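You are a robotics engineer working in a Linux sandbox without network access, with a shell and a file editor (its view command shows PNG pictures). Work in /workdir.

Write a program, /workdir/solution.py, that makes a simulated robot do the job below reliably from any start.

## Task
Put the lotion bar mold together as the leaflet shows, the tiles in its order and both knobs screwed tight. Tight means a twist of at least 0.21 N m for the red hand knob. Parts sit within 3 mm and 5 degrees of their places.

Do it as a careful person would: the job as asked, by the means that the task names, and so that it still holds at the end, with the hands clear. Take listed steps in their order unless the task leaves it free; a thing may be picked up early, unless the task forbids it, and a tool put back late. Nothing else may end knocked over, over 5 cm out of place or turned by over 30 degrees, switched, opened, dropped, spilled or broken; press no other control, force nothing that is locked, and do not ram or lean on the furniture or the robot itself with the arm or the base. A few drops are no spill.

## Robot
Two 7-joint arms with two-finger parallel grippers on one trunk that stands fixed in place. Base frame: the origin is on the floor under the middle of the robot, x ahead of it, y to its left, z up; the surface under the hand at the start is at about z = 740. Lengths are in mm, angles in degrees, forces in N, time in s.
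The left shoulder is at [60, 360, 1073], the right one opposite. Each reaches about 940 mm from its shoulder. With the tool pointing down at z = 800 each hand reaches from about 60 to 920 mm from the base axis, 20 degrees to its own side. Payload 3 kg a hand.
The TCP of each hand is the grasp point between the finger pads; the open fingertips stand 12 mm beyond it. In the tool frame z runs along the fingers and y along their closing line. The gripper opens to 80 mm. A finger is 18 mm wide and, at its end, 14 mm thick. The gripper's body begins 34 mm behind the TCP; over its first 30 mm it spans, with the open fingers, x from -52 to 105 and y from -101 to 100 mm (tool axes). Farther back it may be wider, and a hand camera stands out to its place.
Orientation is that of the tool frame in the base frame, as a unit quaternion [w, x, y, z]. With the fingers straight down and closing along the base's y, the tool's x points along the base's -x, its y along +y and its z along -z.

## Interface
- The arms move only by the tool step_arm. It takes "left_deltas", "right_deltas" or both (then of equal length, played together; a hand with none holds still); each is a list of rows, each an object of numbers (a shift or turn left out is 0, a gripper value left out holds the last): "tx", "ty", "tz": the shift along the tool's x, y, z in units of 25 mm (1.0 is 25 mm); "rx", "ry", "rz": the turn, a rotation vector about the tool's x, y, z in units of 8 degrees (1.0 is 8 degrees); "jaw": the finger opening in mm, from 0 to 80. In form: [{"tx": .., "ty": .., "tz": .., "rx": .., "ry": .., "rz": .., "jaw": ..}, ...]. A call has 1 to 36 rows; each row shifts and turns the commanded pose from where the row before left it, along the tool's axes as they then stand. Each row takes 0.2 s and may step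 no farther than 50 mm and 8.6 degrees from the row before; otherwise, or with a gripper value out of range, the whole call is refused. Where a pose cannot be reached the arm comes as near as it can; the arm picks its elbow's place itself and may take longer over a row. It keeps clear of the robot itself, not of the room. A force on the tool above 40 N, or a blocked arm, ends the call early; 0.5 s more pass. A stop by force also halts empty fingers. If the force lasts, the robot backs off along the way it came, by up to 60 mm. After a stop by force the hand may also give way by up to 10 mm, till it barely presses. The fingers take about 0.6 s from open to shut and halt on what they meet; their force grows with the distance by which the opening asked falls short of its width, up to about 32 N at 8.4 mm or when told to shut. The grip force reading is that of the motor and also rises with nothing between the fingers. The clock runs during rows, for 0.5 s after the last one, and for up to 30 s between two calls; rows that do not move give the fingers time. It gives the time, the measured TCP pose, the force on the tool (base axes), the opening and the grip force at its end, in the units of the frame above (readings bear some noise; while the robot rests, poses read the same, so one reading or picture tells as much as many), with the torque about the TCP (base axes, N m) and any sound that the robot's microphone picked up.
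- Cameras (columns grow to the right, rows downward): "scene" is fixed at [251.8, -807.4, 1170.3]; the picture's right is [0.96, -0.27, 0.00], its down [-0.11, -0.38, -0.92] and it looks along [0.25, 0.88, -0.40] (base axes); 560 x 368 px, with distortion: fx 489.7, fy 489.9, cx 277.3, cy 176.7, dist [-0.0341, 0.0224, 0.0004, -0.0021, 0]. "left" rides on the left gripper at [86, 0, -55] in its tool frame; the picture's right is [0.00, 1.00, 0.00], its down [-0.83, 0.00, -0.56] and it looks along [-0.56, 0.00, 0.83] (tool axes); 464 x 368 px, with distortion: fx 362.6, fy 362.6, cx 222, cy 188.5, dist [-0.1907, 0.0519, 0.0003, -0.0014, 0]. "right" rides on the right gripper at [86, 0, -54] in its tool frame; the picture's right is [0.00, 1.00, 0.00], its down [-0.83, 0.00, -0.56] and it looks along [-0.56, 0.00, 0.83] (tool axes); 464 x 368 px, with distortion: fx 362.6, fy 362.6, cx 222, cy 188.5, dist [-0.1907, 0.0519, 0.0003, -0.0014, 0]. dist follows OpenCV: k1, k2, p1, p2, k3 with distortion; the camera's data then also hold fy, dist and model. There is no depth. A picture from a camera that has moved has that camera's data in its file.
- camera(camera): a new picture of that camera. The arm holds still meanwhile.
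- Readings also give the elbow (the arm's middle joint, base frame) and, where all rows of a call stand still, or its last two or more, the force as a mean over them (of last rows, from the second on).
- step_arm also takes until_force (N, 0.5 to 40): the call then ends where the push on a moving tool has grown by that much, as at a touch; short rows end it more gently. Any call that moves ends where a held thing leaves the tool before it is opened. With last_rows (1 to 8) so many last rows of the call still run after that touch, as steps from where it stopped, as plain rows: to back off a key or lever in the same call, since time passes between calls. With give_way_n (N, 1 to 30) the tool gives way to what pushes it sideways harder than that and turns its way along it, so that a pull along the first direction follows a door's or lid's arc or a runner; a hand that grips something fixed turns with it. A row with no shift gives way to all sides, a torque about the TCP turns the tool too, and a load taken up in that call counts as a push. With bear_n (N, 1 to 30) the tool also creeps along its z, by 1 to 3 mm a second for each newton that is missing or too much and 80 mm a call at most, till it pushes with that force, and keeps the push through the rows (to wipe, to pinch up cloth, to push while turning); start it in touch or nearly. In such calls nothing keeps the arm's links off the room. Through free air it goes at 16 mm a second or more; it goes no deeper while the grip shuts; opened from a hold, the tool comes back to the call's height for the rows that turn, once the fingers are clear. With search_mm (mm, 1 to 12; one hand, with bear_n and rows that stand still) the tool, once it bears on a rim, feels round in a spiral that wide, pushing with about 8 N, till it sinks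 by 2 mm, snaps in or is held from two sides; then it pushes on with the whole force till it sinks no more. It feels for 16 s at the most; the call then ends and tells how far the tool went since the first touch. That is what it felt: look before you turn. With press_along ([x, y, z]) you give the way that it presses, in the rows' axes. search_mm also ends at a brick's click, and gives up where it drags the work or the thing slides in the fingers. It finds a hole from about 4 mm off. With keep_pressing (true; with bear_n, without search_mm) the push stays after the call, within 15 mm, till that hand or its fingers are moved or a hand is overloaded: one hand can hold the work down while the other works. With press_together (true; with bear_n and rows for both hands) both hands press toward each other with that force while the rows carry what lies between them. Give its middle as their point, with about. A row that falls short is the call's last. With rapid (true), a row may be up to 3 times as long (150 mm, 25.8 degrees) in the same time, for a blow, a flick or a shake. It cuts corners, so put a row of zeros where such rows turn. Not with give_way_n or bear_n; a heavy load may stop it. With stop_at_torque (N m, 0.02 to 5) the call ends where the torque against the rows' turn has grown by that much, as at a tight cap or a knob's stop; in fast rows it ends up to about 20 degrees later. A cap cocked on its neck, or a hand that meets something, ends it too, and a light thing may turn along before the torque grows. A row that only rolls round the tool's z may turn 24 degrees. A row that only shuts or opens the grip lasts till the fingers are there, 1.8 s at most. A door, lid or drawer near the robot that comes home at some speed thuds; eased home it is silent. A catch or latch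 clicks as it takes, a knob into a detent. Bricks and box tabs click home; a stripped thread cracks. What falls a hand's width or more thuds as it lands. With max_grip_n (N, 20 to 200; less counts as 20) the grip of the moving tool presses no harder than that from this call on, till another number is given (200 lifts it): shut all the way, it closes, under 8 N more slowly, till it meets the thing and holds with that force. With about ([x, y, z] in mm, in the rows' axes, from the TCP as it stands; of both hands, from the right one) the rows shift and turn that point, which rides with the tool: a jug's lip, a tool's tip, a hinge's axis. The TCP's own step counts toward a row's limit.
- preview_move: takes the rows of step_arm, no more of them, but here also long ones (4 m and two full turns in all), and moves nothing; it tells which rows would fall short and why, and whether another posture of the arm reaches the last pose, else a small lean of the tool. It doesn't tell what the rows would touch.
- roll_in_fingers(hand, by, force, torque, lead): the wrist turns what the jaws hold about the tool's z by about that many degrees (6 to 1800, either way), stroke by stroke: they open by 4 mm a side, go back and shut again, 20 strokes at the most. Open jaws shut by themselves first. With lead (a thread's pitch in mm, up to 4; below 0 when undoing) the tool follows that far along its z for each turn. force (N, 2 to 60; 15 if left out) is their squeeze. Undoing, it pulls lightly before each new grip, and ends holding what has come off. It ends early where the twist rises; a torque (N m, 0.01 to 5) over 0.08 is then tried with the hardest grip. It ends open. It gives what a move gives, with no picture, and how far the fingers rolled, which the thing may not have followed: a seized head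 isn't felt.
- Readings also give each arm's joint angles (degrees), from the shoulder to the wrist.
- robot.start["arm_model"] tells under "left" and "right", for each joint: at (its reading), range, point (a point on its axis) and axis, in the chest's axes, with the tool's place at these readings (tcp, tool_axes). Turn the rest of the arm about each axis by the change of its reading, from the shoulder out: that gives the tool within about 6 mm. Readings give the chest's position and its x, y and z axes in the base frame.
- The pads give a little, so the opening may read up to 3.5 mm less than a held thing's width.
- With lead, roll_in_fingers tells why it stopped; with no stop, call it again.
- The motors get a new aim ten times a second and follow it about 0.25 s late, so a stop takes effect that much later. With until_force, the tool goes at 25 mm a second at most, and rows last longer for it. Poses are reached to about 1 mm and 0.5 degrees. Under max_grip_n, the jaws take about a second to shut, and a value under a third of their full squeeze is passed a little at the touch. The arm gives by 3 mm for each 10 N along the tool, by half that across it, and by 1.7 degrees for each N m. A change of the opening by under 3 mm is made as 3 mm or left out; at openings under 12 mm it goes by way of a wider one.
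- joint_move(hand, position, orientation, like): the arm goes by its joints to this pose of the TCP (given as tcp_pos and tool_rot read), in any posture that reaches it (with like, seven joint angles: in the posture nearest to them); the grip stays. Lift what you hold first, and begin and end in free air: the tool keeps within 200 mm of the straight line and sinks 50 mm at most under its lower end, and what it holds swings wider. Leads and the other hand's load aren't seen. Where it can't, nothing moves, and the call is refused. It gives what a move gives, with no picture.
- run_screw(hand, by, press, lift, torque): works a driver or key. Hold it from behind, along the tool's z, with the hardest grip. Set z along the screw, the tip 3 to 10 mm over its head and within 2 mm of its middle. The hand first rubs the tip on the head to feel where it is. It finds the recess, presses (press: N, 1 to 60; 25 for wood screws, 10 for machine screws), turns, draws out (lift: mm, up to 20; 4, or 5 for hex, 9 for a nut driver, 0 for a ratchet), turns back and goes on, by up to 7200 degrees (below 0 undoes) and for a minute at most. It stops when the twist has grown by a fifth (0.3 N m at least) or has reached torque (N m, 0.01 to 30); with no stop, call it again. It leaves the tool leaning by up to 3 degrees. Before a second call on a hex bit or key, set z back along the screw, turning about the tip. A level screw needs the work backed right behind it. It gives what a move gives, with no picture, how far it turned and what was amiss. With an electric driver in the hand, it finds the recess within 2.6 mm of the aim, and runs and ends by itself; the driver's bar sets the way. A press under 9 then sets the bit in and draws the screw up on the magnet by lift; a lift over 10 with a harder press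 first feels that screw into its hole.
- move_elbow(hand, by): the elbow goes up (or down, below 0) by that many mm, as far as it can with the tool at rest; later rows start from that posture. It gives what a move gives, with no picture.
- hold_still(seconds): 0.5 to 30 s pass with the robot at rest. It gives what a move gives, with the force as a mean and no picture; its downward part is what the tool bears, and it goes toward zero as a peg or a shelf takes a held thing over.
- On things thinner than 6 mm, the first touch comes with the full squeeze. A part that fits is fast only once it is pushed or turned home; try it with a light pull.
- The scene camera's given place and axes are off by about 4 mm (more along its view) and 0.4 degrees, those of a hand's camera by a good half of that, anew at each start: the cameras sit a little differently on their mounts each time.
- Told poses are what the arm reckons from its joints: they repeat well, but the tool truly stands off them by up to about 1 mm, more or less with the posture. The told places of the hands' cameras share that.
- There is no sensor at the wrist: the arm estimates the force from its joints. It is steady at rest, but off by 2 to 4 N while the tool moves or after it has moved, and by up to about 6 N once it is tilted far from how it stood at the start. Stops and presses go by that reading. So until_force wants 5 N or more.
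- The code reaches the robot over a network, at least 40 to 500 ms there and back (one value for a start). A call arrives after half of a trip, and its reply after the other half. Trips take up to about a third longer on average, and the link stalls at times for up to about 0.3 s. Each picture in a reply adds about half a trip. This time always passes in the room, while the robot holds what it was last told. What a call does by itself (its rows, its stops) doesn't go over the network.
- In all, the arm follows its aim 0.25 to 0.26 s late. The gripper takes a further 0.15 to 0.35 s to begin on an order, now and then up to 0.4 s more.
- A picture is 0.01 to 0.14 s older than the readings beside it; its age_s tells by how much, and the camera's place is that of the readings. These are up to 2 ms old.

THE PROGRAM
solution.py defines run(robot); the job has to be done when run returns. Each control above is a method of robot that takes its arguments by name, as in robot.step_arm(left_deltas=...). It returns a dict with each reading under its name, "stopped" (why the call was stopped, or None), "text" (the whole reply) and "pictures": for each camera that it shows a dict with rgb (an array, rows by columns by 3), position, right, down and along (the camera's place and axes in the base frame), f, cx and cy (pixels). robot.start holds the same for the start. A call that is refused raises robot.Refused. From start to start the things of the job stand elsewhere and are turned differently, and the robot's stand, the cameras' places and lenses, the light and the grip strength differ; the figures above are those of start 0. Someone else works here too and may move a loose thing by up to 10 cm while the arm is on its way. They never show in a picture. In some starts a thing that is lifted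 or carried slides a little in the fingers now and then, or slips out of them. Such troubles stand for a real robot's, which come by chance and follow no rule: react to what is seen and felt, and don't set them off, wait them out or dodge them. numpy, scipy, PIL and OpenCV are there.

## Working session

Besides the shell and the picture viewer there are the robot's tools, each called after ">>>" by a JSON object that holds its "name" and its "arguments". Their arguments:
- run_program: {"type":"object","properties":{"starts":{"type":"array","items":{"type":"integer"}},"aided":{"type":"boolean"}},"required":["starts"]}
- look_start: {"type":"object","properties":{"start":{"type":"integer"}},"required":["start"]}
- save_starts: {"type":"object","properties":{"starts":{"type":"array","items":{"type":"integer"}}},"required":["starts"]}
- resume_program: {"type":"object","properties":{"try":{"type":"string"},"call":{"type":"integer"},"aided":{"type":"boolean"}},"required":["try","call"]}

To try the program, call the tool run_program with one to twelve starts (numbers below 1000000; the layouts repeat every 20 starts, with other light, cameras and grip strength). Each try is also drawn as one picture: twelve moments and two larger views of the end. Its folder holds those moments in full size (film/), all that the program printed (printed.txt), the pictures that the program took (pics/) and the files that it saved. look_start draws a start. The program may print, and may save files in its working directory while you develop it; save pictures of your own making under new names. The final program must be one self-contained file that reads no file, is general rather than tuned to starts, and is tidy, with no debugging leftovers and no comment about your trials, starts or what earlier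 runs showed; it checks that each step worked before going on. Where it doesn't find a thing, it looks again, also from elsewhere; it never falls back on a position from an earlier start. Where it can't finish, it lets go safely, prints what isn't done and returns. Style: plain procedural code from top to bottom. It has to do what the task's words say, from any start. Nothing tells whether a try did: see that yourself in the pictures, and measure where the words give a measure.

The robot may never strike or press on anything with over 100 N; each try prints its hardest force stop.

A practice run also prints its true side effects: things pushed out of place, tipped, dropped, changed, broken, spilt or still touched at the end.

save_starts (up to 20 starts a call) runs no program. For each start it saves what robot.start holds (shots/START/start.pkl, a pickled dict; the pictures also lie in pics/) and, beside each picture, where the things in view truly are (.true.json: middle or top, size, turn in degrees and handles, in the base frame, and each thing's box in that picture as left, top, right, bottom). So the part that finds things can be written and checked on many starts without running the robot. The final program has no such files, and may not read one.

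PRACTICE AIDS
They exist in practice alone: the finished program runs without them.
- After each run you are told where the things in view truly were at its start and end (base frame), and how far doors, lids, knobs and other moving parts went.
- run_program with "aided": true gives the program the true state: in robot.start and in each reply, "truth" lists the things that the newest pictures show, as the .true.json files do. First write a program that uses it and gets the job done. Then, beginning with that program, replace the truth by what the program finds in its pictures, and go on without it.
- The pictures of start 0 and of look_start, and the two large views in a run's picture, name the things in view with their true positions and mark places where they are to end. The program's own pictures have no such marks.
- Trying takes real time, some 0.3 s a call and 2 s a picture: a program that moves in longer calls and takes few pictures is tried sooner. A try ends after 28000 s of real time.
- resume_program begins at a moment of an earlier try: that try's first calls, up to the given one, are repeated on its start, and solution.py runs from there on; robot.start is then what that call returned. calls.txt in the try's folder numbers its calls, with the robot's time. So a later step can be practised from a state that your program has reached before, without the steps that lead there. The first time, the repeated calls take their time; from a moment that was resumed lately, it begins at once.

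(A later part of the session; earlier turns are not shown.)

```bash
cd /workdir && cat src/a_geom.py src/b_models.py
```

```text
"""Puts the lotion bar mold together: tiles, walls, ends, dividers, clamp frame, knobs.

Lengths are in mm and angles in degrees. A pose is a 4 x 4 matrix. Every part is
found by its colour, and measured by fitting its edges to the hand cameras' pictures.
"""
import itertools

import cv2
import numpy as np
from scipy import ndimage
from scipy.spatial.transform import Rotation


# ---------------------------------------------------------------- poses

def shift(x=0.0, y=0.0, z=0.0):
    pose = np.eye(4)
    pose[:3, 3] = x, y, z
    return pose


def turn(x=0.0, y=0.0, z=0.0):
    """The pose that turns by this rotation vector."""
    pose = np.eye(4)
    pose[:3, :3] = Rotation.from_rotvec([x, y, z], degrees=True).as_matrix()
    return pose


def inverse(pose):
    back = np.eye(4)
    back[:3, :3] = pose[:3, :3].T
    back[:3, 3] = -pose[:3, :3].T @ pose[:3, 3]
    return back


def apply(pose, points):
    return np.asarray(points, float) @ pose[:3, :3].T + pose[:3, 3]


def rotation_vector(pose):
    return Rotation.from_matrix(pose[:3, :3]).as_rotvec(degrees=True)


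def difference(pose, other):
    """Shift and turn that lead from other to pose, in base axes."""
    return np.r_[pose[:3, 3] - other[:3, 3], rotation_vector(pose @ inverse(other))]


def nudged(pose, step):
    """The pose shifted and turned about its own origin, in base axes."""
    moved = turn(*step[3:]) @ pose
    moved[:3, 3] = pose[:3, 3] + step[:3]
    return moved


def heading(pose):
    return np.degrees(np.arctan2(pose[1, 0], pose[0, 0]))


def lean(pose):
    return np.degrees(np.arccos(np.clip(pose[2, 2], -1, 1)))


def wrapped(angle, period=360.0):
    return (angle + period / 2) % period - period / 2


def flat_pose(x, y, z, yaw):
    return shift(x, y, z) @ turn(z=yaw)


def length(vector):
    return float(np.linalg.norm(vector))


# ---------------------------------------------------------------- the parts' shapes
# A shape holds points on its edges, the edges' directions, and boxes that fill it.
# Its origin is the middle of its underside, its x runs along its length.

BASE_TOP = 20.0
STUD_AT, STUD_TOP = 133.0, 79.0
PITCH = 40.0
WALL_AT, WALL_FOOT, WALL_HEIGHT = 32.0, 14.0, 44.0
END_AT = 102.0
PLATE_HEIGHT = 38.0
MOLD_TOP = BASE_TOP + PLATE_HEIGHT
FRAME_THICK = 8.0
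TILE_THICK = 12.0
FINGERTIP = 12.0


def line(start, end, spacing=2.0, facing=(0, 0, 0), also=(0, 0, 0), margin=1.0):
    """Points on a straight edge; it counts only when seen from the sides facing and also."""
    start, end = np.array(start, float), np.array(end, float)
    size = length(end - start)
    along = (end - start) / size
    count = max(1, int(round((size - 2 * margin) / spacing)))
    steps = margin + (np.arange(count) + 0.5) * (size - 2 * margin) / count
    return np.c_[start + steps[:, None] * along, np.tile(np.r_[along, facing, also], (count, 1))]


def outline(corners, spacing=2.0):
    return [line(a, b, spacing) for a, b in zip(corners, corners[1:] + corners[:1])]


def rectangle(x0, x1, y0, y1, z, spacing=2.0):
    return outline([(x0, y0, z), (x1, y0, z), (x1, y1, z), (x0, y1, z)], spacing)


def bevelled(x0, x1, y0, y1, z, bevel, spacing=2.0):
    """The outline of a top with bevelled edges: a bevel's foot where it is seen, else its head."""
    edges = []
    for inset, height, side in ((0, z - bevel, 1), (bevel, z, -1)):
        a, b, c, d = x0 + inset, x1 - inset, y0 + inset, y1 - inset
        edges += [line((a, y, height), (b, y, height), spacing, (0, side * s, side)) for y, s in ((c, -1), (d, 1))]
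        edges += [line((x, c, height), (x, d, height), spacing / 2, (side * s, 0, side)) for x, s in ((a, -1), (b, 1))]
    return edges


def uprights(x0, x1, y0, y1, z0, z1, spacing=2.0):
    return [line((x, y, z0), (x, y, z1), spacing) for x in (x0, x1) for y in (y0, y1)]


def circle(x, y, z, radius, count):
    a = np.arange(count) * 2 * np.pi / count
    return [np.c_[x + radius * np.cos(a), y + radius * np.sin(a), z + 0 * a, -np.sin(a), np.cos(a), 0 * a]]


def column(x, radius, lobes, low, high):
    """The upright outlines, the lower rim and the upper rim of a round body with six lobes of that size."""
    a, up = np.arange(60) * np.pi / 30, np.array([0, 0, 1.0])
    rim = (radius + lobes * np.cos(6 * a))[:, None] * np.c_[np.cos(a), np.sin(a), 0 * a] + (x, 0, 0)
    along = np.roll(rim, -1, 0) - np.roll(rim, 1, 0)
    along /= np.linalg.norm(along, axis=1)[:, None]
    out = np.cross(along, up)
    sides = [line(point + low * up, point + high * up, 2.0, side * before, -side * after) for side in (-1, 1)
             for point, before, after in zip(rim, out + np.roll(out, 1, 0), out + np.roll(out, -1, 0))]
    rims = [[np.c_[rim + z * up, along, out], np.c_[rim + z * up, along, way + 0.4 * out, -out]]
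            for z, way in ((low, -up), (high, up))]
    return sides, *rims


def lattice(boxes, inset):
    """Points about 4 mm apart, fewer in large boxes, that fill the boxes up to inset from their faces."""
    points = [np.zeros((0, 3))]
    for box in boxes:
        axes = [np.linspace(low + inset, high - inset, int(min(60, 2 + (high - low) // 4.5))) for low, high in box]
        points.append(np.stack(np.meshgrid(*axes), -1).reshape(-1, 3))
    return np.vstack(points)


def shape(edges, boxes):
    samples = np.vstack([np.zeros((0, 12))] + [np.pad(edge, ((0, 0), (0, 12 - edge.shape[1]))) for edge in edges])
    return {"points": samples[:, :3], "along": samples[:, 3:6], "facing": samples[:, 6:9], "also": samples[:, 9:],
            "boxes": np.array(boxes, float).reshape(-1, 3, 2)}


def base_shape():
    edges = rectangle(-150.1, 150.1, -50.1, 50.1, BASE_TOP, 3) + [line((-100, -43, BASE_TOP), (100, -43, BASE_TOP), 3)]
    for i in range(-2, 3):
        edges += bevelled(i * PITCH - 7.1, i * PITCH + 7.1, -18.1, 18.1, BASE_TOP + 5, 2.0)
    boxes = [(-150, 150, -50, 50, 0, BASE_TOP)]
    for x in (-STUD_AT, STUD_AT):
        edges += column(x, 4, 0, MOLD_TOP, STUD_TOP - 1)[0]
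        boxes += [(x - a, x + a, -b, b, BASE_TOP, STUD_TOP) for a, b in ((3.5, 1.9), (1.9, 3.5))]
    return shape(edges, boxes)


def tile_shape():
    """A tile's edges are rounded, so they count only where they make its outline."""
    half, middle, edges = np.array([27, 17, TILE_THICK / 2]) - 0.2, np.array([0, 0, TILE_THICK / 2]), []
    for (first, second, along), a, b in itertools.product(itertools.permutations(np.eye(3)), (-1, 1), (-1, 1)):
        centre = middle + half * (a * first + b * second)
        edges.append(line(centre - half * along, centre + half * along, 2.0, a * first, -b * second))
    return shape(edges, [np.c_[middle - half, middle + half].ravel()])


def wall_shape():
    ends = [-118, -106.3, -97.7, -62.3, -57.7, -22.3, -17.7]
    ends += [-x for x in reversed(ends)]
    top = WALL_HEIGHT - 1
    edges, boxes = rectangle(-118, 118, -4, 4, 0, 5), [(-118, 118, -4, 4, 0, 25)]
    for x0, x1 in zip(ends[::2], ends[1::2]):
        edges += bevelled(x0, x1, -4, 4, WALL_HEIGHT, 1.0, 2.5) + uprights(x0, x1, -4, 4, 25, top, 3)
        boxes.append((x0, x1, -4, 4, 25, top))
    return shape(edges + uprights(-118, 118, -4, 4, 0, 25), boxes)


def plate_shape(thickness):
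    """Seen end on, only the short edges tell where a plate is along its length, so they get many points."""
    half = thickness / 2
    edges = [line((-46, y, PLATE_HEIGHT), (46, y, PLATE_HEIGHT), 3) for y in (-half, half)]
    edges += [line((x, -half, z), (x, half, z), thickness / 30, margin=0.7) for x in (-46, 46) for z in (0.2, PLATE_HEIGHT)]
    edges += uprights(-46, 46, -half, half, 1, PLATE_HEIGHT, 3)
    boxes = [(-46, 46, -half, half, 21, PLATE_HEIGHT)]
    for x0, x1 in ((-46, -36.5), (-27.5, 27.5), (36.5, 46)):
        edges += [line((x0, y, 0.5), (x1, y, 0.5)) for y in (-half, half)]
        boxes.append((x0, x1, -half, half, 0.5, 21))
    for x0, x1 in ((-36.5, -27.5), (27.5, 36.5)):
        edges += uprights(x0, x1, -half, half, 2, 21)
        edges += [line((x0, y, 21), (x1, y, 21)) for y in (-half, half)]
    return shape(edges, boxes)


def frame_shape():
    edges = rectangle(-148, 148, -39, 39, FRAME_THICK, 3) + rectangle(-148, 148, -39, 39, 0, 3)
    edges += rectangle(-100, 100, -27, 27, FRAME_THICK, 3) + rectangle(-100, 100, -27, 27, 0, 3)
    for x in (-STUD_AT, STUD_AT):
        edges += circle(x, 0, FRAME_THICK, 4.5, 20)
    boxes = [(-148, -100, -39, 39), (100, 148, -39, 39), (-100, 100, -39, -27), (-100, 100, 27, 39)]
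    return shape(edges, [box + (0, FRAME_THICK) for box in boxes])


def knob_shape():
    boss, foot, _ = column(0, 8.9, 0, 0, 6)
    edges = sum(column(0, 15.45, 0.88, 7.4, 17.4), []) + boss + [rim[::2] for rim in foot]
    head = [(-x, x, -y, y, 7.7, 17.1) for x, y in ((14.2, 4), (12, 8), (7.8, 11.8), (3, 13.9))]
    return shape(edges, head + [(-6.2, 6.2, -6.2, 6.2, 0.3, 7.7)])


def joined(pairs):
    """One shape out of (shape, pose) pairs."""
    edges = [np.hstack([apply(pose, form["points"])] + [form[key] @ pose[:3, :3].T for key in ("along", "facing", "also")])
             for form, pose in pairs]
    corners = [apply(pose, list(itertools.product(*box))) for form, pose in pairs for box in form["boxes"]]
    return shape(edges, [np.c_[points.min(0), points.max(0)] for points in corners])


def finger_shape(opening):
    """Both fingers in the tool frame."""
    half = opening / 2
    boxes = []
    for side in (-1, 1):
        boxes.append((-10, 10, *sorted((side * (half + 1.4), side * (half + 16))), -9, 12.5))
        boxes.append((-12, 12, *sorted((side * (half + 4), side * (half + 28))), -34, -3))
    return shape([], boxes)


def finger_marks(opening):
    """Edges on the fingers' sides that face the camera, in the tool frame."""
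    marks = (((9.15, -6), (9.1, 8)), ((14.15, -6), (14.05, 8)), ((0, 8.5), (13, 8.5)), ((0, -6.5), (9, -6.5)),
             ((7.6, -7), (0.3, -14.4)))
    return shape([line((9, side * (opening / 2 + y0), z0), (9, side * (opening / 2 + y1), z1), 0.6)
                  for side in (-1, 1) for (y0, z0), (y1, z1) in marks], [])


SHAPES = {"base": base_shape(), "tile": tile_shape(), "wall": wall_shape(), "end": plate_shape(8.0),
          "divider": plate_shape(4.0), "frame": frame_shape(), "knob": knob_shape(),
          "board": shape([], [(-330, 330, -161, 161, -10, 0)]), "leaflet": shape([], [(-220, 220, 0, 315, -120, 0)]),
          "frame stand": shape([], [(x - 6, x + 6, -46, 46, -12, 0) for x in (-80, 80)]),
          "wall stand": shape([], [(x - 14, x + 14, -13, 13, 0, 10) for x in (-75, 75)]),
          "end stand": shape([], [(-22, 22, -13, 13, 0, 10)]), "divider stand": shape([], [(-22, 22, -11, 11, 0, 10)])}
for form in SHAPES.values():
    form["inner"] = lattice(form["boxes"], 1.5)
```

```bash
cd /workdir && cat src/c_fit.py src/d_find.py
```

```text
# ---------------------------------------------------------------- pictures and edge fitting

MOUNT = shift(85.7, 0, -54.6) @ turn(y=-34.26) @ turn(z=90)


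def make_view(picture, opening, mount, gain=1.0):
    """A hand camera's picture with the poses of the tool and the camera."""
    told = np.eye(4)
    told[:3, :3] = Rotation.from_matrix(np.c_[picture["right"], picture["down"], picture["along"]]).as_matrix()
    told[:3, 3] = picture["position"]
    tool = told @ inverse(MOUNT)
    rgb = np.asarray(picture["rgb"], np.float32)
    smooth = cv2.GaussianBlur(rgb, (0, 0), 0.7)
    hsv = cv2.cvtColor(smooth * np.float32(gain) / 255, cv2.COLOR_RGB2HSV)
    return {"picture": picture, "rgb": rgb, "smooth": smooth, "hsv": hsv, "tool": tool, "camera": tool @ mount,
            "opening": opening, "focal": np.array([picture["f"], picture["fy"]]),
            "centre": np.array([picture["cx"], picture["cy"]]), "dist": np.array(picture["dist"], float)}


def project(view, points):
    """Pixels of points; those that are out of sight come to lie far outside the picture."""
    local = apply(inverse(view["camera"]), points)
    depth = np.maximum(local[..., 2], 1e-3)
    x, y = np.clip(local[..., 0] / depth, -1.5, 1.5), np.clip(local[..., 1] / depth, -1.5, 1.5)
    k1, k2, p1, p2, k3 = view["dist"]
    r2 = x * x + y * y
    radial = 1 + r2 * (k1 + r2 * (k2 + r2 * k3))
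    bent = np.stack([x * radial + 2 * p1 * x * y + p2 * (r2 + 2 * x * x),
                     y * radial + p1 * (r2 + 2 * y * y) + 2 * p2 * x * y], -1)
    bent[local[..., 2] < 5] = 9
    return bent * view["focal"] + view["centre"]


def on_level(view, pixels, z):
    """Where the sight lines of pixels meet the level z."""
    matrix = np.array([[view["focal"][0], 0, view["centre"][0]], [0, view["focal"][1], view["centre"][1]], [0, 0, 1]])
    plain = cv2.undistortPoints(np.asarray(pixels, float).reshape(-1, 1, 2), matrix, view["dist"]).reshape(-1, 2)
    rays = np.c_[plain, np.ones(len(plain))] @ view["camera"][:3, :3].T
    eye = view["camera"][:3, 3]
    return eye + rays * ((z - eye[2]) / rays[:, 2:])


def in_picture(view, pixels, margin):
    height, width = view["rgb"].shape[:2]
    return ((pixels >= margin) & (pixels <= [width - 1 - margin, height - 1 - margin])).all(-1)


def sample(image, pixels):
    """The image's values at an array of rows by columns of pixels."""
    pixels = pixels.astype(np.float32)
    return cv2.remap(image, pixels[..., 0], pixels[..., 1], cv2.INTER_LINEAR, borderMode=cv2.BORDER_REPLICATE)


def hidden(view, points, form, pose, grow):
    """Which points the shape at this pose hides from the camera."""
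    back = inverse(pose)
    start = apply(back, points)
    way = apply(back, view["camera"][:3, 3]) - start
    way[np.abs(way) < 1e-9] = 1e-9
    covered = np.zeros(len(start), bool)
    for box in form["boxes"]:
        a, b = (box[:, 0] - grow - start) / way, (box[:, 1] + grow - start) / way
        enter, leave = np.minimum(a, b).max(1), np.maximum(a, b).min(1)
        covered |= (enter < leave) & (leave > 0) & (enter < 1)
    return covered


def in_sight(view, points, others, margin=3):
    """Which points lie in the picture, clear of the fingers and of the other (shape, pose) pairs."""
    clear = in_picture(view, project(view, points), margin)
    for form, pose in [(finger_shape(view["opening"]), view["tool"]), *others]:
        clear[clear] = ~hidden(view, points[clear], form, pose, 0.9)
    return clear


def edge_probes(view, form, pose, others, reach):
    """Edge points in sight, how the pixel across the edge changes with them, and the contrast across."""
    points = apply(pose, form["points"])
    keep = in_sight(view, points, others, 4)
    keep[keep] = ~hidden(view, points[keep], form, pose, -0.05)
    sight = apply(inverse(pose), view["camera"][:3, 3]) - form["points"]
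    keep &= ((form["facing"] * sight).sum(1) >= 0) & ((form["also"] * sight).sum(1) >= 0)
    points, along = points[keep], form["along"][keep] @ pose[:3, :3].T
    pixels = project(view, points)
    slope = np.stack([(project(view, points + 0.1 * axis) - pixels) / 0.1 for axis in np.eye(3)], -1)
    tangent = np.einsum("nij,nj->ni", slope, along)
    size = np.linalg.norm(tangent, axis=1)
    tangent /= np.maximum(size, 1e-9)[:, None]
    normal = tangent[:, ::-1] * [1, -1]
    offsets = np.arange(-reach - 0.5, reach + 0.6, 0.5)
    probes = {"points": points, "pixels": pixels, "slope": np.einsum("ni,nij->nj", normal, slope), "offsets": offsets[1:-1],
              "contrast": np.zeros((len(points), len(offsets) - 2))}
    if len(points):
        across = pixels[:, None] + offsets[:, None] * normal[:, None]
        colours = sum(sample(view["smooth"], across + t * tangent[:, None]) for t in (-1.2, 0, 1.2)) / 3
        change = colours[:, 2:] - colours[:, :-2]
        grey = change.mean(-1)
        tint = np.linalg.norm(change - grey[..., None], axis=-1)
        probes["contrast"] = np.hypot(grey, 1.5 * tint) / (colours[:, 1:-1].mean(-1) + 40)
        probes["contrast"] *= (size > 0.25 * np.linalg.norm(slope[:, 0], axis=1))[:, None]
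    return probes


def nearest_edges(probes, spread):
    """For each probe the offset in pixels of the edge that it sees best, and a weight."""
    contrast, offsets = probes["contrast"], probes["offsets"]
    middle = contrast[:, 1:-1]
    peak = (middle >= contrast[:, :-2]) & (middle > contrast[:, 2:]) & (middle > 0.015)
    score = peak * np.sqrt(middle) * np.exp(-0.5 * (offsets[1:-1] / spread) ** 2)
    best, rows = score.argmax(1), np.arange(len(contrast))
    before, at, after = contrast[rows, best], contrast[rows, best + 1], contrast[rows, best + 2]
    fine = np.clip(0.5 * (before - after) / np.minimum(before - 2 * at + after, -1e-9), -1, 1)
    return offsets[best + 1] + 0.5 * fine, peak[rows, best] * at ** 2 / (at ** 2 + 0.04 ** 2)


def pose_slopes(probes, frame):
    """Pixels across each edge for a mm of shift along, and a degree of turn about, the frame's axes."""
    turning = np.radians(np.cross(probes["points"] - frame[:3, 3], probes["slope"]))
    return np.c_[probes["slope"] @ frame[:3, :3], turning @ frame[:3, :3]]


def best_step(views, form, pose, frame, others, search):
    """The step, of those up to search along the frame's axes, that lays most edges on edges."""
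    slopes = np.abs(np.vstack([pose_slopes(edge_probes(view, form, pose, others, 1), frame) for view in views]))
    if len(slopes) < 10:
        return np.zeros(6)
    sway = np.percentile(slopes, 95, axis=0) * search
    counts = np.ceil(sway / 1.5)
    while np.prod(2 * counts + 1) > 12000:
        counts[counts.argmax()] -= 1
    steps = np.array(list(itertools.product(*[np.linspace(-s, s, 2 * int(n) + 1) * (n > 0)
                                               for s, n in zip(search, counts)])))
    coarseness = max(1.0, (sway / np.maximum(counts, 1)).max())
    reach = int(min(60, (slopes @ search).max())) + 2
    score = np.zeros(len(steps))
    for view in views:
        probes = edge_probes(view, form, pose, others, reach)
        value = ndimage.gaussian_filter1d(probes["contrast"] / (probes["contrast"] + 0.08), coarseness, axis=1)
        for row, slope in zip(value, pose_slopes(probes, frame)):
            score += np.interp(steps @ slope, probes["offsets"], row)
    return steps[score.argmax()]


def stepped(pose, step):
    return pose @ shift(*step[:3]) @ turn(*step[3:])


def fit(views, form, guess, others, search, freedom, pivot=np.eye(4)):
    """The pose near guess at which the shape's edges lie on the pictures' edges, and the share that do.

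    search and freedom are three shifts and three turns along the axes of pivot, a pose on the
    shape: how far to look, and how far the pose is likely to be from the guess.
    """
    frame, back, stiffness = guess @ pivot, inverse(pivot), 1 / np.array(freedom, float) ** 2
    if search is not None:
        frame = stepped(frame, best_step(views, form, guess, frame, others, np.array(search, float)))
    for spread in (3.0, 2.2, 1.6, 1.2, 1.0, 1.0):
        local = inverse(guess @ pivot) @ frame
        matrix, pull = np.diag(stiffness), -stiffness * np.r_[local[:3, 3], rotation_vector(local)]
        hits = []
        for view in views:
            probes = edge_probes(view, form, frame @ back, others, int(2 * spread) + 1)
            offset, weight = nearest_edges(probes, spread)
            hits += list((np.abs(offset) < 1.0) & (weight > 0.3))
            weight = 0.1 * weight / (1 + (2 * offset / spread) ** 2) ** 2
            slopes = pose_slopes(probes, frame)
            matrix = matrix + slopes.T @ (slopes * weight[:, None])
            pull = pull + slopes.T @ (weight * offset)
        if len(hits) < 12:
            return guess, 0.0
        frame = stepped(frame, np.linalg.solve(matrix, pull))
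    return frame @ back, float(np.mean(hits))


def camera_mount(views):
    """Where the camera truly sits on the hand, from pictures of its own open fingers."""
    alone = [dict(view, tool=shift(z=-1000), camera=MOUNT) for view in views]
    seen, share = fit(alone, finger_marks(views[0]["opening"]), np.eye(4), (), search=(8, 8, 8, 0, 0, 0),
                      freedom=(9, 9, 9, 0.33, 0.33, 0.33))
    return inverse(seen) @ MOUNT if share > 0.5 else None


# ---------------------------------------------------------------- finding things by their colours

TABLE = 740.0
BOARD_TOP = TABLE + 10
CELL = 2.0
FIELD = np.stack(np.meshgrid(np.arange(260, 940, CELL), np.arange(-540, 720, CELL), indexing="ij"), -1)

# hue, its tolerance, least and most saturation
COLOURS = {"yellow": (51, 14, 0.45, 1), "orange": (20, 8, 0.53, 1), "pink": (330, 19, 0.17, 0.55),
           "purple": (266, 24, 0.22, 1), "green": (131, 28, 0.22, 1), "red": (1, 11, 0.3, 1),
           "teal": (184, 16, 0.25, 1), "blue": (212, 11, 0.22, 0.7), "wood": (31, 10, 0.18, 0.6),
           "pale": (0, 180, 0, 0.21), "dark": (0, 180, 0, 0.25)}
TILE_COLOURS = ("yellow", "orange", "pink", "purple", "green")
ROW_LEVEL, ROW_PITCH = TABLE + 42, 25.0
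RESTS = {"base": [(shift(), (300, 100), 20)], "frame": [(shift(z=8), (296, 78), 16)], "wall": [(shift(), (236, 8), 44)],
         "end": [(shift(), (92, 8), 38)], "divider": [(shift(), (92, 4), 38)], "tile": [(shift(z=-5), (54, 34), 7)],
         "knob": [(shift(z=-5), (26, 26), 10)]}


def white_balance(views):
    """Gains that turn the pictures' nearly grey pixels grey and even out their brightness."""
    pixels = np.vstack([view["smooth"][::4, ::4].reshape(-1, 3) for view in views])
    brightness = np.median(pixels.max(1)) / 150
    pixels = pixels[(pixels.min(1) > 60) & (pixels.max(1) < 245)]
    gain = np.ones(3)
    for limit in (0.2, 0.12, 0.08):
        balanced = pixels * gain
        grey = pixels[np.ptp(balanced, axis=1) < limit * balanced.max(1)]
        if len(grey) > 100:
            gain = np.median(grey.mean(1, keepdims=True) / grey, axis=0)
    return gain / brightness


def colour_map(view, colour):
    """How well each pixel goes with a colour, from 0 to 1."""
    hue, saturation, value = np.moveaxis(view["hsv"], -1, 0)
    middle, tolerance, least, most = COLOURS[colour]
    inside = (np.abs(wrapped(hue - middle)) <= tolerance) & (saturation >= least) & (saturation <= most)
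    return np.float32(inside * {"pale": value, "dark": np.clip(2.8 - 5 * value, 0, 1)}.get(colour, 1))


def overhead(views, colour, z, others):
    """A map of the field at the level z: how well each cell goes with a colour."""
    points = np.dstack([FIELD, np.full(FIELD.shape[:2], z)])
    total, weight = np.zeros((2, *FIELD.shape[:2]), np.float32)
    for view in views:
        eye = view["camera"][:3, 3]
        below = eye + (points[::3, ::3] - eye) * (eye[2] - TABLE) / (eye[2] - z)
        seen = in_sight(view, below.reshape(-1, 3), others).reshape(below.shape[:2])
        seen = ndimage.binary_erosion(seen).repeat(3, 0).repeat(3, 1)[:len(points), :points.shape[1]]
        nearness = seen * (300 / np.linalg.norm(points - eye, axis=-1)) ** 4
        total += nearness * sample(colour_map(view, colour), project(view, points))
        weight += nearness
    return total / np.maximum(weight, 1e-6)


def rectangles(picture, size, window, count):
    """The best places (score, x, y, yaw) of a rectangle, less its window, that stands out in a map."""
    inner, hole = (tuple(int(side / CELL) // 2 * 2 + 1 for side in sides) for sides in (size, window))
    outer = (inner[0] + 6, inner[1] + 6)
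    rows, columns = np.nonzero(picture > 0.1)
    if not len(rows):
        return []
    middle = np.array([rows.min() + rows.max(), columns.min() + columns.max()]) / 2
    half = int(np.hypot(np.ptp(rows), np.ptp(columns)) / 2) + 8
    reach, places = np.array(outer) * 2 // 3, []
    for yaw in np.arange(0, 180, np.clip(400 / size[0], 2, 10)):
        axes = turn(z=yaw)[:2, :2]
        warp = np.c_[axes, middle - axes @ [half, half]]
        turned = cv2.warpAffine(picture, warp[::-1], (2 * half, 2 * half), flags=cv2.INTER_LINEAR | cv2.WARP_INVERSE_MAP)
        whole, face, gap = (cv2.boxFilter(turned, -1, sides, normalize=False) for sides in (outer, inner, hole))
        area = float(np.prod(inner) - np.prod(hole))
        score = (face - gap) / area - (whole - face + gap) / float(np.prod(outer) - area)
        for _ in range(count):
            _, best, _, peak = cv2.minMaxLoc(score)
            places.append((best, *(FIELD[0, 0] + CELL * (warp @ (*peak, 1))), yaw))
            cv2.rectangle(score, peak - reach, peak + reach, 0, -1)
    kept = []
    for place in sorted(places, reverse=True):
        offsets = [turn(z=-other[3])[:2, :2] @ np.subtract(place[1:3], other[1:3]) for other in kept]
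        if place[0] > 0.08 and all((np.abs(offset) > np.add(size, 16) / 2).any() for offset in offsets):
            kept.append(place)
    return kept[:count]


def colour_share(views, kind, colour, pose, others):
    """The share of a part's body that shows its colour, where it is in sight."""
    points = apply(pose, SHAPES[kind]["inner"][::1 + len(SHAPES[kind]["inner"]) // 400])
    shown = [sample(colour_map(view, colour), project(view, points)[None])[0][in_sight(view, points, others)] > 0
             for view in views]
    shown = np.concatenate(shown)
    return shown.mean() if len(shown) > 10 else 0.0


def find_board(views):
    blue = ndimage.binary_opening(overhead(views, "blue", BOARD_TOP, ()) > 0.5, iterations=2)
    labels, count = ndimage.label(ndimage.binary_dilation(blue, iterations=8))
    if count == 0:
        return None
    largest = labels == 1 + np.bincount(labels.ravel())[1:].argmax()
    (x, y), (first, second), yaw = cv2.minAreaRect(np.float32(FIELD[blue & largest]))
    return flat_pose(x, y, BOARD_TOP, yaw + 90 * (second > first))


def read_leaflet(views):
    """The leaflet's pose, and the tiles' colours from left to right in its picture from above."""
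    for view in views:
        spots = []
        for colour in TILE_COLOURS:
            _, _, stats, centres = cv2.connectedComponentsWithStats(np.uint8(colour_map(view, colour)))
            large = 1 + np.argsort(-stats[1:, cv2.CC_STAT_AREA])[:5]
            spots.append([(*on_level(view, centres[i], ROW_LEVEL)[0], colour) for i in large
                          if stats[i, cv2.CC_STAT_AREA] > 60 and in_picture(view, centres[i], 22)])
        for row in itertools.product(*spots):
            row = sorted(row, key=lambda spot: -spot[1])
            places = np.array([spot[:3] for spot in row])
            step = (places[4] - places[0]) / 4
            if abs(length(step) - ROW_PITCH) < 3 and np.abs(np.diff(places, axis=0) - step).max() < 4:
                pose = flat_pose(*places.mean(0), np.degrees(np.arctan2(step[1], step[0])))
                return pose @ turn(x=60) @ shift(-102, -49, 0), [spot[3] for spot in row]
    return None, None


def find_parts(views, kind, colour, count, others):
    """The poses of up to count parts of a kind, the likeliest first."""
    found = []
    for rest, size, top in RESTS[kind]:
        picture = overhead(views, colour, BOARD_TOP + top, others)
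        for score, x, y, yaw in rectangles(picture, size, (200, 54) if kind == "frame" else (0, 0), count + 3):
            pose, share = fit(views, SHAPES[kind], flat_pose(x, y, BOARD_TOP, yaw) @ rest, others,
                              search=(6, 6, 12, 0, 0, 0), freedom=(5, 5, 5, 1, 1, 3))
            if kind in ("tile", "knob"):
                likely = score > 0.55 or (score > 0.35 and share > 0.55)
            else:
                likely = share > 0.48
            if likely and colour_share(views, kind, colour, pose, others) > 0.6:
                found.append((score * share, pose))
    return [pose for _, pose in sorted(found, key=lambda pair: -pair[0])[:count]]
```

```bash
cd /workdir && cat src/e_arm.py src/f_room.py src/g_grip.py
```

```text
# ---------------------------------------------------------------- moving an arm
# An arm's poses are kept as its camera reckons them; "aim" is the pose last commanded.

DOWN = turn(y=180)
SIDE = {"left": 1, "right": -1}
OPEN = 80.0


def tool_pose(x, y, z, yaw=0.0, tilt=0.0):
    """Fingers down. At yaw 0 the camera is on the robot's side; tilt raises it."""
    return flat_pose(x, y, z, yaw) @ turn(y=tilt) @ DOWN


def take_reading(arm, reply):
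    hand = arm["hand"]
    w, x, y, z = reply[hand + "_tool_rot"]
    arm["pose"] = shift(*(reply[hand + "_tcp_pos"] + arm["offset"]))
    arm["pose"][:3, :3] = Rotation.from_quat([x, y, z, w]).as_matrix()
    arm["opening"], arm["force"] = reply[hand + "_width"], np.array(reply[hand + "_ft_force"])
    arm["wrist"], arm["stopped"] = SIDE[hand] * (reply[hand + "_joint angles"][6] + 45), reply["stopped"]


def new_arm(robot, hand):
    told = make_view(robot.start["pictures"][hand], OPEN, MOUNT)["tool"][:3, 3]
    arm = {"robot": robot, "hand": hand, "offset": told - robot.start[hand + "_tcp_pos"], "mount": MOUNT,
           "gain": 1.0, "load": None, "held": None}
    take_reading(arm, robot.start)
    arm["aim"] = arm["pose"]
    return arm


def between(start, goal, pace):
    """Poses from start to goal, at most pace mm and 8 degrees apart."""
    step = difference(goal, start)
    count = max(1, int(np.ceil(max(length(step[:3]) / pace, length(step[3:]) / 8))))
    return [nudged(start, step * (i + 1) / count) for i in range(count)]


def rows_through(poses):
    rows = []
    for here, there in zip(poses, poses[1:]):
        local = inverse(here) @ there
        values = np.r_[local[:3, 3] / 25, rotation_vector(local) / 8]
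        rows.append(dict(zip(("tx", "ty", "tz", "rx", "ry", "rz"), values.tolist())))
    return rows


def move(arm, *path, jaw=None, pace=40.0, rest=1, **options):
    """Moves through the poses, then rests for some rows. Tells whether the tool got there."""
    poses = [arm["aim"]]
    for goal in path:
        if not np.allclose(goal, poses[-1]):
            poses += between(poses[-1], goal, pace)
    rows = rows_through(poses) + [{} for _ in range(max(rest, len(poses) == 1))]
    if jaw is not None:
        rows[0]["jaw"] = float(jaw)
    for first in range(0, len(rows), 36):
        take_reading(arm, arm["robot"].step_arm(**{arm["hand"] + "_deltas": rows[first:first + 36]}, **options))
        miss = difference(arm["pose"], poses[min(first + 36, len(poses) - 1)])
        if arm["stopped"] or length(miss[:3]) > 6 or length(miss[3:]) > 3:
            arm["aim"] = arm["pose"]
            return False
    arm["aim"] = nudged(poses[-1], 0.5 * miss)
    return True


def look(arm):
    picture = arm["robot"].camera(camera=arm["hand"])["pictures"][arm["hand"]]
    return make_view(picture, arm["opening"], arm["mount"], arm["gain"])


# ---------------------------------------------------------------- reach and room for the hand

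FLOOR = TABLE + 72
REACH = 700.0


def skin(box, spacing):
    """Points on the faces of a box."""
    axes = [np.linspace(low, high, 2 + int((high - low) // spacing)) for low, high in np.reshape(box, (3, 2))]
    points = np.stack(np.meshgrid(*axes), -1).reshape(-1, 3)
    return points[((points == points.min(0)) | (points == points.max(0))).any(1)]


FINGER = np.vstack([skin((-9, 9, 0, 14.5, -6, FINGERTIP), 3)]
                   + [skin((-10, 10, 6, 16 + 0.66 * (-6 - z), z, z + 1), 4) for z in (-10, -14, -18, -22, -28)])
PALM = np.vstack([skin((-22, 22, -101, 101, -70, -34), 7), skin((-53, -22, -40, 40, -70, -44), 7),
                  skin((22, 112, -25, 25, -70, -50), 7), skin((-60, 112, -101, 101, -130, -70), 20),
                  skin((-60, 60, -60, 60, -260, -130), 20)])


def hand_points(opening):
    finger = FINGER + (0, opening / 2, 0)
    return np.vstack([finger, finger * (1, -1, 1), PALM])


def room(points, others):
    """The least distance, up to 30 mm, from points to the table and the other (shape, pose) pairs."""
    least = min(30.0, points[:, 2].min() - TABLE)
    for form, pose in others:
        local, boxes = apply(inverse(pose), points), form["boxes"]
        near = local[((local > boxes[:, :, 0].min(0) - 30) & (local < boxes[:, :, 1].max(0) + 30)).all(1), None]
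        if len(near):
            out = np.maximum(boxes[:, :, 0] - near, near - boxes[:, :, 1])
            least = min(least, (np.linalg.norm(np.maximum(out, 0), axis=2) + np.minimum(out.max(2), 0)).min())
    return least


def bearing(hand, tool):
    """The direction from the shoulder in which the wrist is at the middle of its range."""
    return np.degrees(np.arctan2(tool[1, 3] - 360 * SIDE[hand], tool[0, 3] - 60)) - 45 * SIDE[hand]


def wrist_turn(hand, tool, about=0.0):
    """How far the wrist is turned from the middle of its range."""
    return about + wrapped(np.degrees(np.arctan2(-tool[0, 1], tool[1, 1])) - bearing(hand, tool) - about)


def strain(hand, tool):
    """0 for a pose well within the arm's reach, 1 at its limit."""
    way = tool[:3, 3] - 207 * tool[:3, 2] - (60, 360 * SIDE[hand], 1073)
    along = way @ tool[:3, 2]
    stretch = np.hypot(along, length(way - along * tool[:3, 2]) - 88)
    across = np.degrees(np.arctan2(-SIDE[hand] * way[1], way[0]))
    return max(0.0, (stretch - REACH) / 60 + 1, (abs(wrist_turn(hand, tool)) - 90) / 60, (across - 40) / 17)


def effort(hand, tool):
    """A cost for holding the tool at a pose: infinite out of reach."""
    strained = strain(hand, tool)
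    return np.inf if strained > 1 else 3 * strained ** 2 + abs(wrist_turn(hand, tool)) / 90


def obstacles(things, *but):
    return [(SHAPES[thing["kind"]], thing["pose"]) for thing in things if not any(thing is one for one in but)]


def raised(pose, z):
    return shift(z=max(0.0, z - pose[2, 3])) @ pose


def route(job, arm, goal):
    """The lowest way to goal that keeps hand and load clear and the wrist within its range."""
    points = hand_points(OPEN)[::4]
    if arm["load"]:
        points = np.vstack([points, apply(arm["held"], SHAPES[arm["load"]["kind"]]["points"][::4])])
    others = obstacles(job["things"], arm["load"])
    lowest = FLOOR - min((points @ pose[2, :3]).min() for pose in (arm["aim"], goal))
    best = (-np.inf,)
    for back, rise in itertools.product((0, 60, 120, 180), (0, 25, 50, 100)):
        first, last = raised(arm["aim"], lowest + rise), raised(goal, lowest + rise)
        yaws = [bearing(arm["hand"], pose) + wrist_turn(arm["hand"], pose, about)
                for pose, about in ((first, arm["wrist"]), (last, 0))]
        middle = nudged(first, np.r_[last[:3, 3] - first[:3, 3], 0, 0, yaws[1] - yaws[0]] / 2)
        way = [first, *([shift(-back) @ pose for pose in (first, middle, last)] if back else [middle]), last]
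        space = min(room(apply(pose, points), others) for a, b in zip(way, way[1:]) for pose in between(a, b, 20))
        best = max(best, (space, way), key=lambda pair: pair[0])
        if space > 16:
            break
    return best[1] + [goal]


def park(job, arm):
    rest = tool_pose(400, 380 * SIDE[arm["hand"]], 1060)
    if length(difference(arm["pose"], rest)[:3]) > 20:
        move(arm, *route(job, arm, rest), rest=0)


def travel(job, arm, goal, **options):
    """Takes the other arm out of the way, and this one to goal."""
    for other in job["arms"]:
        if other is not arm:
            park(job, other)
    return move(arm, *route(job, arm, goal), **options)


# ---------------------------------------------------------------- choosing a grip
# A grip is the tool's pose in the part's frame.

# the middle of a pair of faces with y across them, their distance, and half their sides
PINCHES = {"tile": [(shift(z=6) @ turn(z=90), 54, (17, 6)), (shift(z=6), 34, (27, 6))],
           "wall": [(shift(z=22), 8, (118, 22))], "end": [(shift(z=19), 8, (46, 19))],
           "divider": [(shift(z=19), 4, (46, 19))], "frame": [(shift(0, y, 4), 12, (100, 4)) for y in (-33, 33)],
           "knob": [(shift(z=12) @ turn(z=a), 32, (8, 5)) for a in range(0, 180, 30)]}
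# along the tool's x, the best first: the camera has to see a tile's far edge and the end of the frame's window
OFFSETS = {"tile": (-2, 2, -6, 6, -10, 12, -16), "wall": (0,), "end": (0, -16, 16), "divider": (0, -8, 8), "frame": (36,),
           "knob": (0, -4, 4)}
PAD = np.array([(x, 0, z) for x in np.linspace(-8, 8, 5) for z in np.arange(-7.75, FINGERTIP, 0.5)])
TIP = np.array([(x, 0, FINGERTIP) for x in (-9, 9)])
PICK_GAP, RELEASE_GAP = 11.0, 6.0


def bottom(kind, pose):
    return apply(pose, SHAPES[kind]["points"])[:, 2].min()


def grips(part):
    """Grips that the part offers as it lies, each with its cost, the cheapest first."""
    kind, found = part["kind"], []
    ground = bottom(kind, part["pose"])
    for (pinch, width, half), flip, angle in itertools.product(PINCHES[kind], (0, 180), np.arange(0, 360, 7.5)):
        square = turn(z=flip) @ turn(y=angle) @ DOWN
        tool = part["pose"] @ pinch @ square
        tilt = 180 - lean(tool)
        if abs(tool[2, 1]) > 0.5 or tilt > 58:
            continue
        for offset, back in itertools.product(OFFSETS[kind], np.arange(-3.75, half[1] + 16, 1.5)):
            local = square @ shift(offset, 0, -back)
            grip = pinch @ local
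            touching = (np.abs(apply(local, PAD)[:, ::2]) < half).all(1)
            cover = touching.mean() * 360 / (4 * min(half[0], 9) * min(half[1], 10))
            if cover > 0.3 and apply(part["pose"] @ grip, TIP)[:, 2].min() > ground + 1:
                cost = 9 * (1 - cover) + abs(offset - OFFSETS[kind][0]) / 8 + tilt / 10 - back / 20
                found.append({"cost": cost, "grip": grip, "width": width})
    return sorted(found, key=lambda one: one["cost"])


def crowding(tool, opening, others):
    """A cost for the hand's nearness to other things: infinite where it would touch."""
    space = room(apply(shift(z=2) @ tool, hand_points(min(opening, OPEN))), others)
    return np.inf if space < 0.8 else max(0.0, 4 - space) ** 2 / 2


def seat_plan(job, part, seat, limit):
    """The cheapest way, under limit, to take the part to its seat in one grip."""
    others, best = obstacles(job["things"], part), {"cost": limit}
    seats = [seat @ turn(z=a) for a in range(0, 360, 30 if part["kind"] == "knob" else 180)]
    for one in grips(part):
        if one["cost"] >= best["cost"]:
            break
        if lean(one["grip"]) < 140:
            continue
        start, near = part["pose"] @ one["grip"], None
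        for arm, turned in itertools.product(job["arms"], seats):
            end = job["base"]["pose"] @ turned @ one["grip"]
            cost = one["cost"] + effort(arm["hand"], start) + effort(arm["hand"], end) + part["trouble"][arm["hand"]]
            if cost < best["cost"] and near is None:
                near = crowding(start, one["width"] + PICK_GAP, others)
            if cost < best["cost"] and cost + near < best["cost"]:
                cost += near + crowding(end, one["width"] + RELEASE_GAP, others)
                if cost < best["cost"]:
                    best = dict(one, cost=cost, arm=arm, part=part, seat=turned)
    return best if "arm" in best else None


def laid_down(kind, grip, tilt, level):
    """The tool's pose over the origin, at yaw 0, when the part that it holds touches the level."""
    tool = tool_pose(0, 0, 0, 0, tilt)
    return shift(z=level - bottom(kind, tool @ inverse(grip))) @ tool


def regrip_plan(job, part):
    """The cheapest way to set the part down on a free spot, upright or at least a quarter turn nearer to it."""
    kind, others, best = part["kind"], obstacles(job["things"], part), {"cost": np.inf}
    wanted = 90 if lean(part["pose"]) > 135 else 0
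    for one in grips(part):
        if one["cost"] >= best["cost"]:
            break
        start, points = part["pose"] @ one["grip"], hand_points(one["width"])
        cost, arm = min(((effort(arm["hand"], start) + part["trouble"][arm["hand"]], arm) for arm in job["arms"]),
                        key=lambda pair: pair[0])
        ends = []
        for tilt in np.arange(-40, 61, 2.5):
            tool = laid_down(kind, one["grip"], tilt, 0)
            if (points @ tool[2, :3]).min() + tool[2, 3] > 2:
                ends.append(((lean(tool @ inverse(one["grip"])) - wanted) ** 2 / (10 if wanted else 20), tilt))
        short, tilt = min(ends, default=(np.inf, 0))
        cost += one["cost"] + short
        if cost < best["cost"]:
            cost += crowding(start, one["width"] + PICK_GAP, others)
        if cost < best["cost"]:
            best = dict(one, cost=cost, arm=arm, part=part, seat=None, tilt=tilt)
    return best if "arm" in best else None


def free_spot(job, arm, tilt):
    """The tool's pose at which the load stands on the board, with room around both."""
    part, grip = arm["load"], inverse(arm["held"])
    others = obstacles([thing for thing in job["things"] if thing is not job["board"]], part)
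    tool = laid_down(part["kind"], grip, tilt, BOARD_TOP)
    x, y = (tool @ arm["held"])[:2, 3]
    halo, spots = skin((-40, 40, -40, 40, BOARD_TOP + 3, BOARD_TOP + 3), 8) + (0, 0, 100), []
    for u, v in itertools.product(range(-280, 281, 20), range(-110, 111, 20)):
        place = shift(*apply(job["board"]["pose"], (u, v, 0))[:2])
        space = room(apply(place, halo), [(form, shift(z=100) @ pose) for form, pose in others])
        for yaw in range(0, 360, 30):
            goal = place @ turn(z=yaw) @ shift(-x, -y) @ tool
            distance = length(place[:2, 3] - part["pose"][:2, 3])
            spots.append(((30 - space) / 3 + effort(arm["hand"], goal) + distance / 150, goal))
    points = hand_points(OPEN)
    spots.sort(key=lambda spot: spot[0])
    return next((goal for cost, goal in spots if cost < np.inf and room(apply(goal, points), others) > 10), None)
```

```bash
cd /workdir && cat src/h_measure.py
```

```text
# ---------------------------------------------------------------- surveying and measuring

STOCK = (("base", "wood", 1), ("frame", "dark", 1), ("wall", "pale", 2), ("end", "teal", 2), ("divider", "pale", 4),
         ("knob", "red", 2), *(("tile", colour, 1) for colour in TILE_COLOURS))
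LOOKOUTS = {"left": ((530, 420, 1110, 28), (530, 160, 1110, 28), (560, 130, 1060, 5), (560, 380, 1060, 5)),
            "right": ((530, -240, 1110, 28), (530, 20, 1110, 28), (560, 50, 1060, 5), (560, -200, 1060, 5))}
LIES = {"tile": [turn(x=a) @ turn(z=b) for a, b in ((0, 0), (18, 0), (-18, 0), (18, 90), (-18, 90), (90, 0), (90, 90))],
        "knob": [turn(x=a) @ turn(z=b) for a in (0, 52, 90, 180) for b in (0, 30)]}
MIDDLE = {"tile": (0, 0, 6), "knob": (0, 0, 11)}


def new_thing(kind, pose, colour=None):
    return {"kind": kind, "pose": pose, "colour": colour, "seat": None, "inspected": kind not in MIDDLE,
            "trouble": {"left": 0.0, "right": 0.5}}


def seated(job):
    return [thing for thing in job["things"] if thing["seat"] is not None]


def loose(job, kind, colour):
    return [thing for thing in job["things"] if (thing["kind"], thing["colour"]) == (kind, colour) and thing["seat"] is None]


def mold_shape(job, but=None):
    return joined([(SHAPES[thing["kind"]], thing["seat"]) for thing in seated(job) if thing is not but])


def move_mold(job, pose):
    for thing in seated(job):
        thing["pose"] = pose @ thing["seat"]


def overview(job):
    """Pictures of the whole table from both hands; each round takes them from other places."""
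    views, angle = [], 2.4 * job["rounds"]
    aside = shift(50 * np.sin(angle), 50 * np.cos(angle) - 50, 0)
    for arm in job["arms"]:
        own = []
        for x, y, z, tilt in LOOKOUTS[arm["hand"]]:
            travel(job, arm, aside @ tool_pose(x, y, z, 25 * np.sin(angle), tilt), jaw=OPEN)
            own.append(look(arm))
        if arm["mount"] is MOUNT:
            arm["mount"], arm["gain"] = camera_mount(own), white_balance(own)
        views += [make_view(view["picture"], view["opening"], arm["mount"], arm["gain"]) for view in own]
    job["rounds"] += 1
    return views


def stripe_in_front(views, pose):
    """The base's pose, turned so that its red stripe lies at its -y."""
    def redness(turned):
        points = apply(turned, [(x, -46, BASE_TOP) for x in range(-90, 91, 5)])
        return sum((sample(colour_map(view, "red"), project(view, points)[None])[0] * in_sight(view, points, ())).sum()
                   for view in views)
    return max((pose, pose @ turn(z=180)), key=redness)


def find_scene(job, views):
    """Finds the leaflet, the board and the base. Tells whether all three were found."""
    leaflet, job["order"] = read_leaflet(views)
    board = find_board(views)
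    bases = find_parts(views, "base", "wood", 1, [] if leaflet is None else [(SHAPES["leaflet"], leaflet)])
    if leaflet is None or board is None or not bases:
        return False
    job["board"], job["base"] = new_thing("board", board), new_thing("base", stripe_in_front(views, bases[0]))
    job["base"]["seat"] = np.eye(4)
    job["things"] = [new_thing("leaflet", leaflet), job["board"], job["base"]]
    return True


def find_loose(job, views):
    """Forgets the loose parts and finds them anew."""
    job["things"] = [thing for thing in job["things"] if thing["colour"] is None or thing["seat"] is not None]
    for kind, colour, count in STOCK[1:]:
        count -= sum((thing["kind"], thing["colour"]) == (kind, colour) for thing in seated(job))
        others = obstacles([thing for thing in job["things"] if thing["kind"] in ("leaflet", "base", "wall")
                            or thing["seat"] is not None])
        for pose in find_parts(views, kind, colour, count, others) if count else ():
            if kind in ("wall", "end", "divider"):
                pose = flat_pose(*pose[:2, 3], job["base"]["pose"][2, 3], heading(pose))
            job["things"].append(new_thing(kind, pose, colour))
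            if kind + " stand" in SHAPES and job["rounds"] == 1:
                job["things"].append(new_thing(kind + " stand", pose))


def viewpoints(job, arm, target, distance):
    """Two tool poses from which the camera sees the target from different sides."""
    others, points, poses = obstacles(job["things"]), hand_points(OPEN)[::3], []
    for yaw, tilt in itertools.product(range(0, 360, 15), (0, 15)):
        tool = tool_pose(0, 0, 0, yaw, tilt)
        camera = tool @ MOUNT
        tool[:3, 3] = target - distance * camera[:3, 2] - camera[:3, 3]
        eye = {"camera": tool @ MOUNT}
        blocked = any(hidden(eye, target[None] + (0, 0, 12), form, pose, 0)[0] and length(pose[:3, 3] - target) > 25
                      for form, pose in others)
        if room(apply(tool, points), others) > 20:
            poses.append((effort(arm["hand"], tool) + tilt / 15 + 3 * blocked, yaw, tool))
    pairs = [(a[0] + b[0], a[2], b[2]) for a, b in itertools.combinations(poses, 2) if abs(wrapped(a[1] - b[1])) >= 75]
    return min(pairs, key=lambda pair: pair[0], default=(np.inf,))


def look_around(job, target, distance):
    """Pictures of the target from two sides, by the arm that gets there best."""
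    (cost, *poses), arm = min(((viewpoints(job, arm, target, distance), arm) for arm in job["arms"]),
                              key=lambda pair: pair[0][0])
    views = []
    for pose in poses if cost < np.inf else ():
        travel(job, arm, pose, jaw=OPEN)
        views.append(look(arm))
    return views


def measure_mold(job):
    """Measures the base and what sits on it from close by. Tells whether it was there."""
    base = job["base"]
    views = look_around(job, apply(base["pose"], (0, 0, BASE_TOP)), 260)
    if not views:
        return False
    pose, share = fit(views, mold_shape(job), base["pose"], obstacles(job["things"], *seated(job)),
                      search=(8, 8, 4, 0, 0, 3), freedom=(5, 5, 5, 0.3, 0.3, 3))
    if share > 0.5:
        move_mold(job, pose)
    return share > 0.5


def blob(view, colour, point, reach):
    """The patch of a colour that lies nearest to a point, or None if there is none within reach."""
    mask = cv2.morphologyEx(np.uint8(colour_map(view, colour) > 0), cv2.MORPH_CLOSE, np.ones((3, 3)))
    _, labels, stats, centres = cv2.connectedComponentsWithStats(cv2.morphologyEx(mask, cv2.MORPH_OPEN, np.ones((3, 3))))
    scale = view["focal"][0] / length(point - view["camera"][:3, 3])
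    distances = np.linalg.norm(centres - project(view, point[None]), axis=1) / scale
    distances[(stats[:, cv2.CC_STAT_AREA] < 150 * scale ** 2) | (np.arange(len(stats)) == 0)] = np.inf
    return labels == distances.argmin() if distances.min() < reach else None


def overlap(views, masks, kind, pose):
    """How well the part's outline at this pose covers the patches: the shared area over the joint area."""
    shares = []
    for view, mask in zip(views, masks):
        corners = cv2.convexHull(np.int32(16 * project(view, apply(pose, SHAPES[kind]["points"]))))
        drawn = cv2.fillConvexPoly(np.zeros(mask.shape, np.uint8), corners, 1, shift=4) > 0
        shares.append(np.count_nonzero(drawn & mask) / np.count_nonzero(drawn | mask))
    return np.mean(shares)


def lying_pose(views, kind, colour, near, others):
    """The pose of a tile or knob near a point, whichever way up it lies, or None."""
    masks = [blob(view, colour, near, 45) for view in views]
    if not views or any(mask is None for mask in masks):
        return None
    matrix, pull = 0.001 * np.eye(3), 0.001 * near
    for view, mask in zip(views, masks):
        eye = view["camera"][:3, 3]
        ray = on_level(view, np.argwhere(mask).mean(0)[::-1], TABLE)[0] - eye
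        across = np.eye(3) - np.outer(ray, ray) / (ray @ ray)
        matrix, pull = matrix + across, pull + across @ eye
    middle = np.linalg.solve(matrix, pull)
    results = []
    for rest in LIES[kind]:
        guesses = [shift(*middle) @ turn(z=yaw) @ rest @ inverse(shift(*MIDDLE[kind])) for yaw in range(0, 360, 10)]
        guess = max(guesses, key=lambda pose: overlap(views, masks, kind, pose))
        pose, share = fit(views, SHAPES[kind], guess, others, search=(2, 2, 2, 0, 0, 6), freedom=(4, 4, 4, 10, 10, 10))
        results.append((share + 2 * overlap(views, masks, kind, pose), pose))
    score, pose = max(results, key=lambda result: result[0])
    if lean(pose) < (4 if kind == "tile" else 9):
        pose = flat_pose(*pose[:3, 3], heading(pose))
    return pose if score > 1.9 else None


def inspect(job, part):
    """Looks closely at how a tile or knob lies. Tells whether it was there."""
    near = apply(part["pose"], MIDDLE[part["kind"]])
    pose = lying_pose(look_around(job, near, 200), part["kind"], part["colour"], near, obstacles(job["things"], part))
    if pose is not None:
        part["pose"], part["inspected"] = pose, True
    return pose is not None


def remeasure(job, views, part, reach):
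    """Corrects a resting part's place on its level. Tells whether it was there."""
    others = obstacles(job["things"], part)
    level = turn(*rotation_vector(inverse(part["pose"]))) @ turn(z=heading(part["pose"]))
    pose, share = fit(views, SHAPES[part["kind"]], part["pose"], others, search=(reach, reach, 1, 0, 0, reach / 2),
                      freedom=(reach, reach, 0.7, 0.2, 0.1, reach), pivot=level)
    there = share > 0.5 and colour_share(views, part["kind"], part["colour"], pose, others) > 0.6
    if there:
        part["pose"] = pose
    return there


def measure_load(job, arm, view):
    """Corrects the held part's pose in the hand. Tells whether it is still there."""
    part, results = arm["load"], []
    others, pads = obstacles(job["things"], part), inverse(arm["held"]) @ shift(z=5)
    for search, freedom in ((None, (0.6, 0.25, 0.6, 0.15, 0.4, 0.15)), ((2, 0, 10, 0, 12, 0), (1.5, 0.25, 6, 0.15, 8, 0.15))):
        pose, share = fit([view], SHAPES[part["kind"]], view["tool"] @ arm["held"], others, search, freedom, pads)
        results.append((share * colour_share([view], part["kind"], part["colour"], pose, others), pose))
    (score, pose), (slid_score, slid) = results
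    slide = difference(slid @ pads, pose @ pads)
    if slid_score > score + 0.1 and (length(slide[:3]) > 1.2 or length(slide[3:]) > 2 or score < 0.5):
        score, pose = slid_score, slid
    if score > 0.3:
        part["pose"], arm["held"] = pose, inverse(view["tool"]) @ pose
    return score > 0.3


def mold_in_view(job, view, but=None):
    """The base's pose as this picture shows it, or None."""
    form, others = mold_shape(job, but), obstacles(job["things"], *(thing for thing in seated(job) if thing is not but))
    pose, share = max((fit([view], form, job["base"]["pose"], others, search, freedom=(2, 2, 1, 0.2, 0.2, 0.5))
                       for search in (None, (5, 5, 2, 0, 0, 1))), key=lambda result: result[1])
    if share < 0.4:
        return None
    step = difference(pose, job["base"]["pose"])
    move_mold(job, nudged(job["base"]["pose"], step * (1, 1, 0, 0, 0, 1)))
    return pose
```

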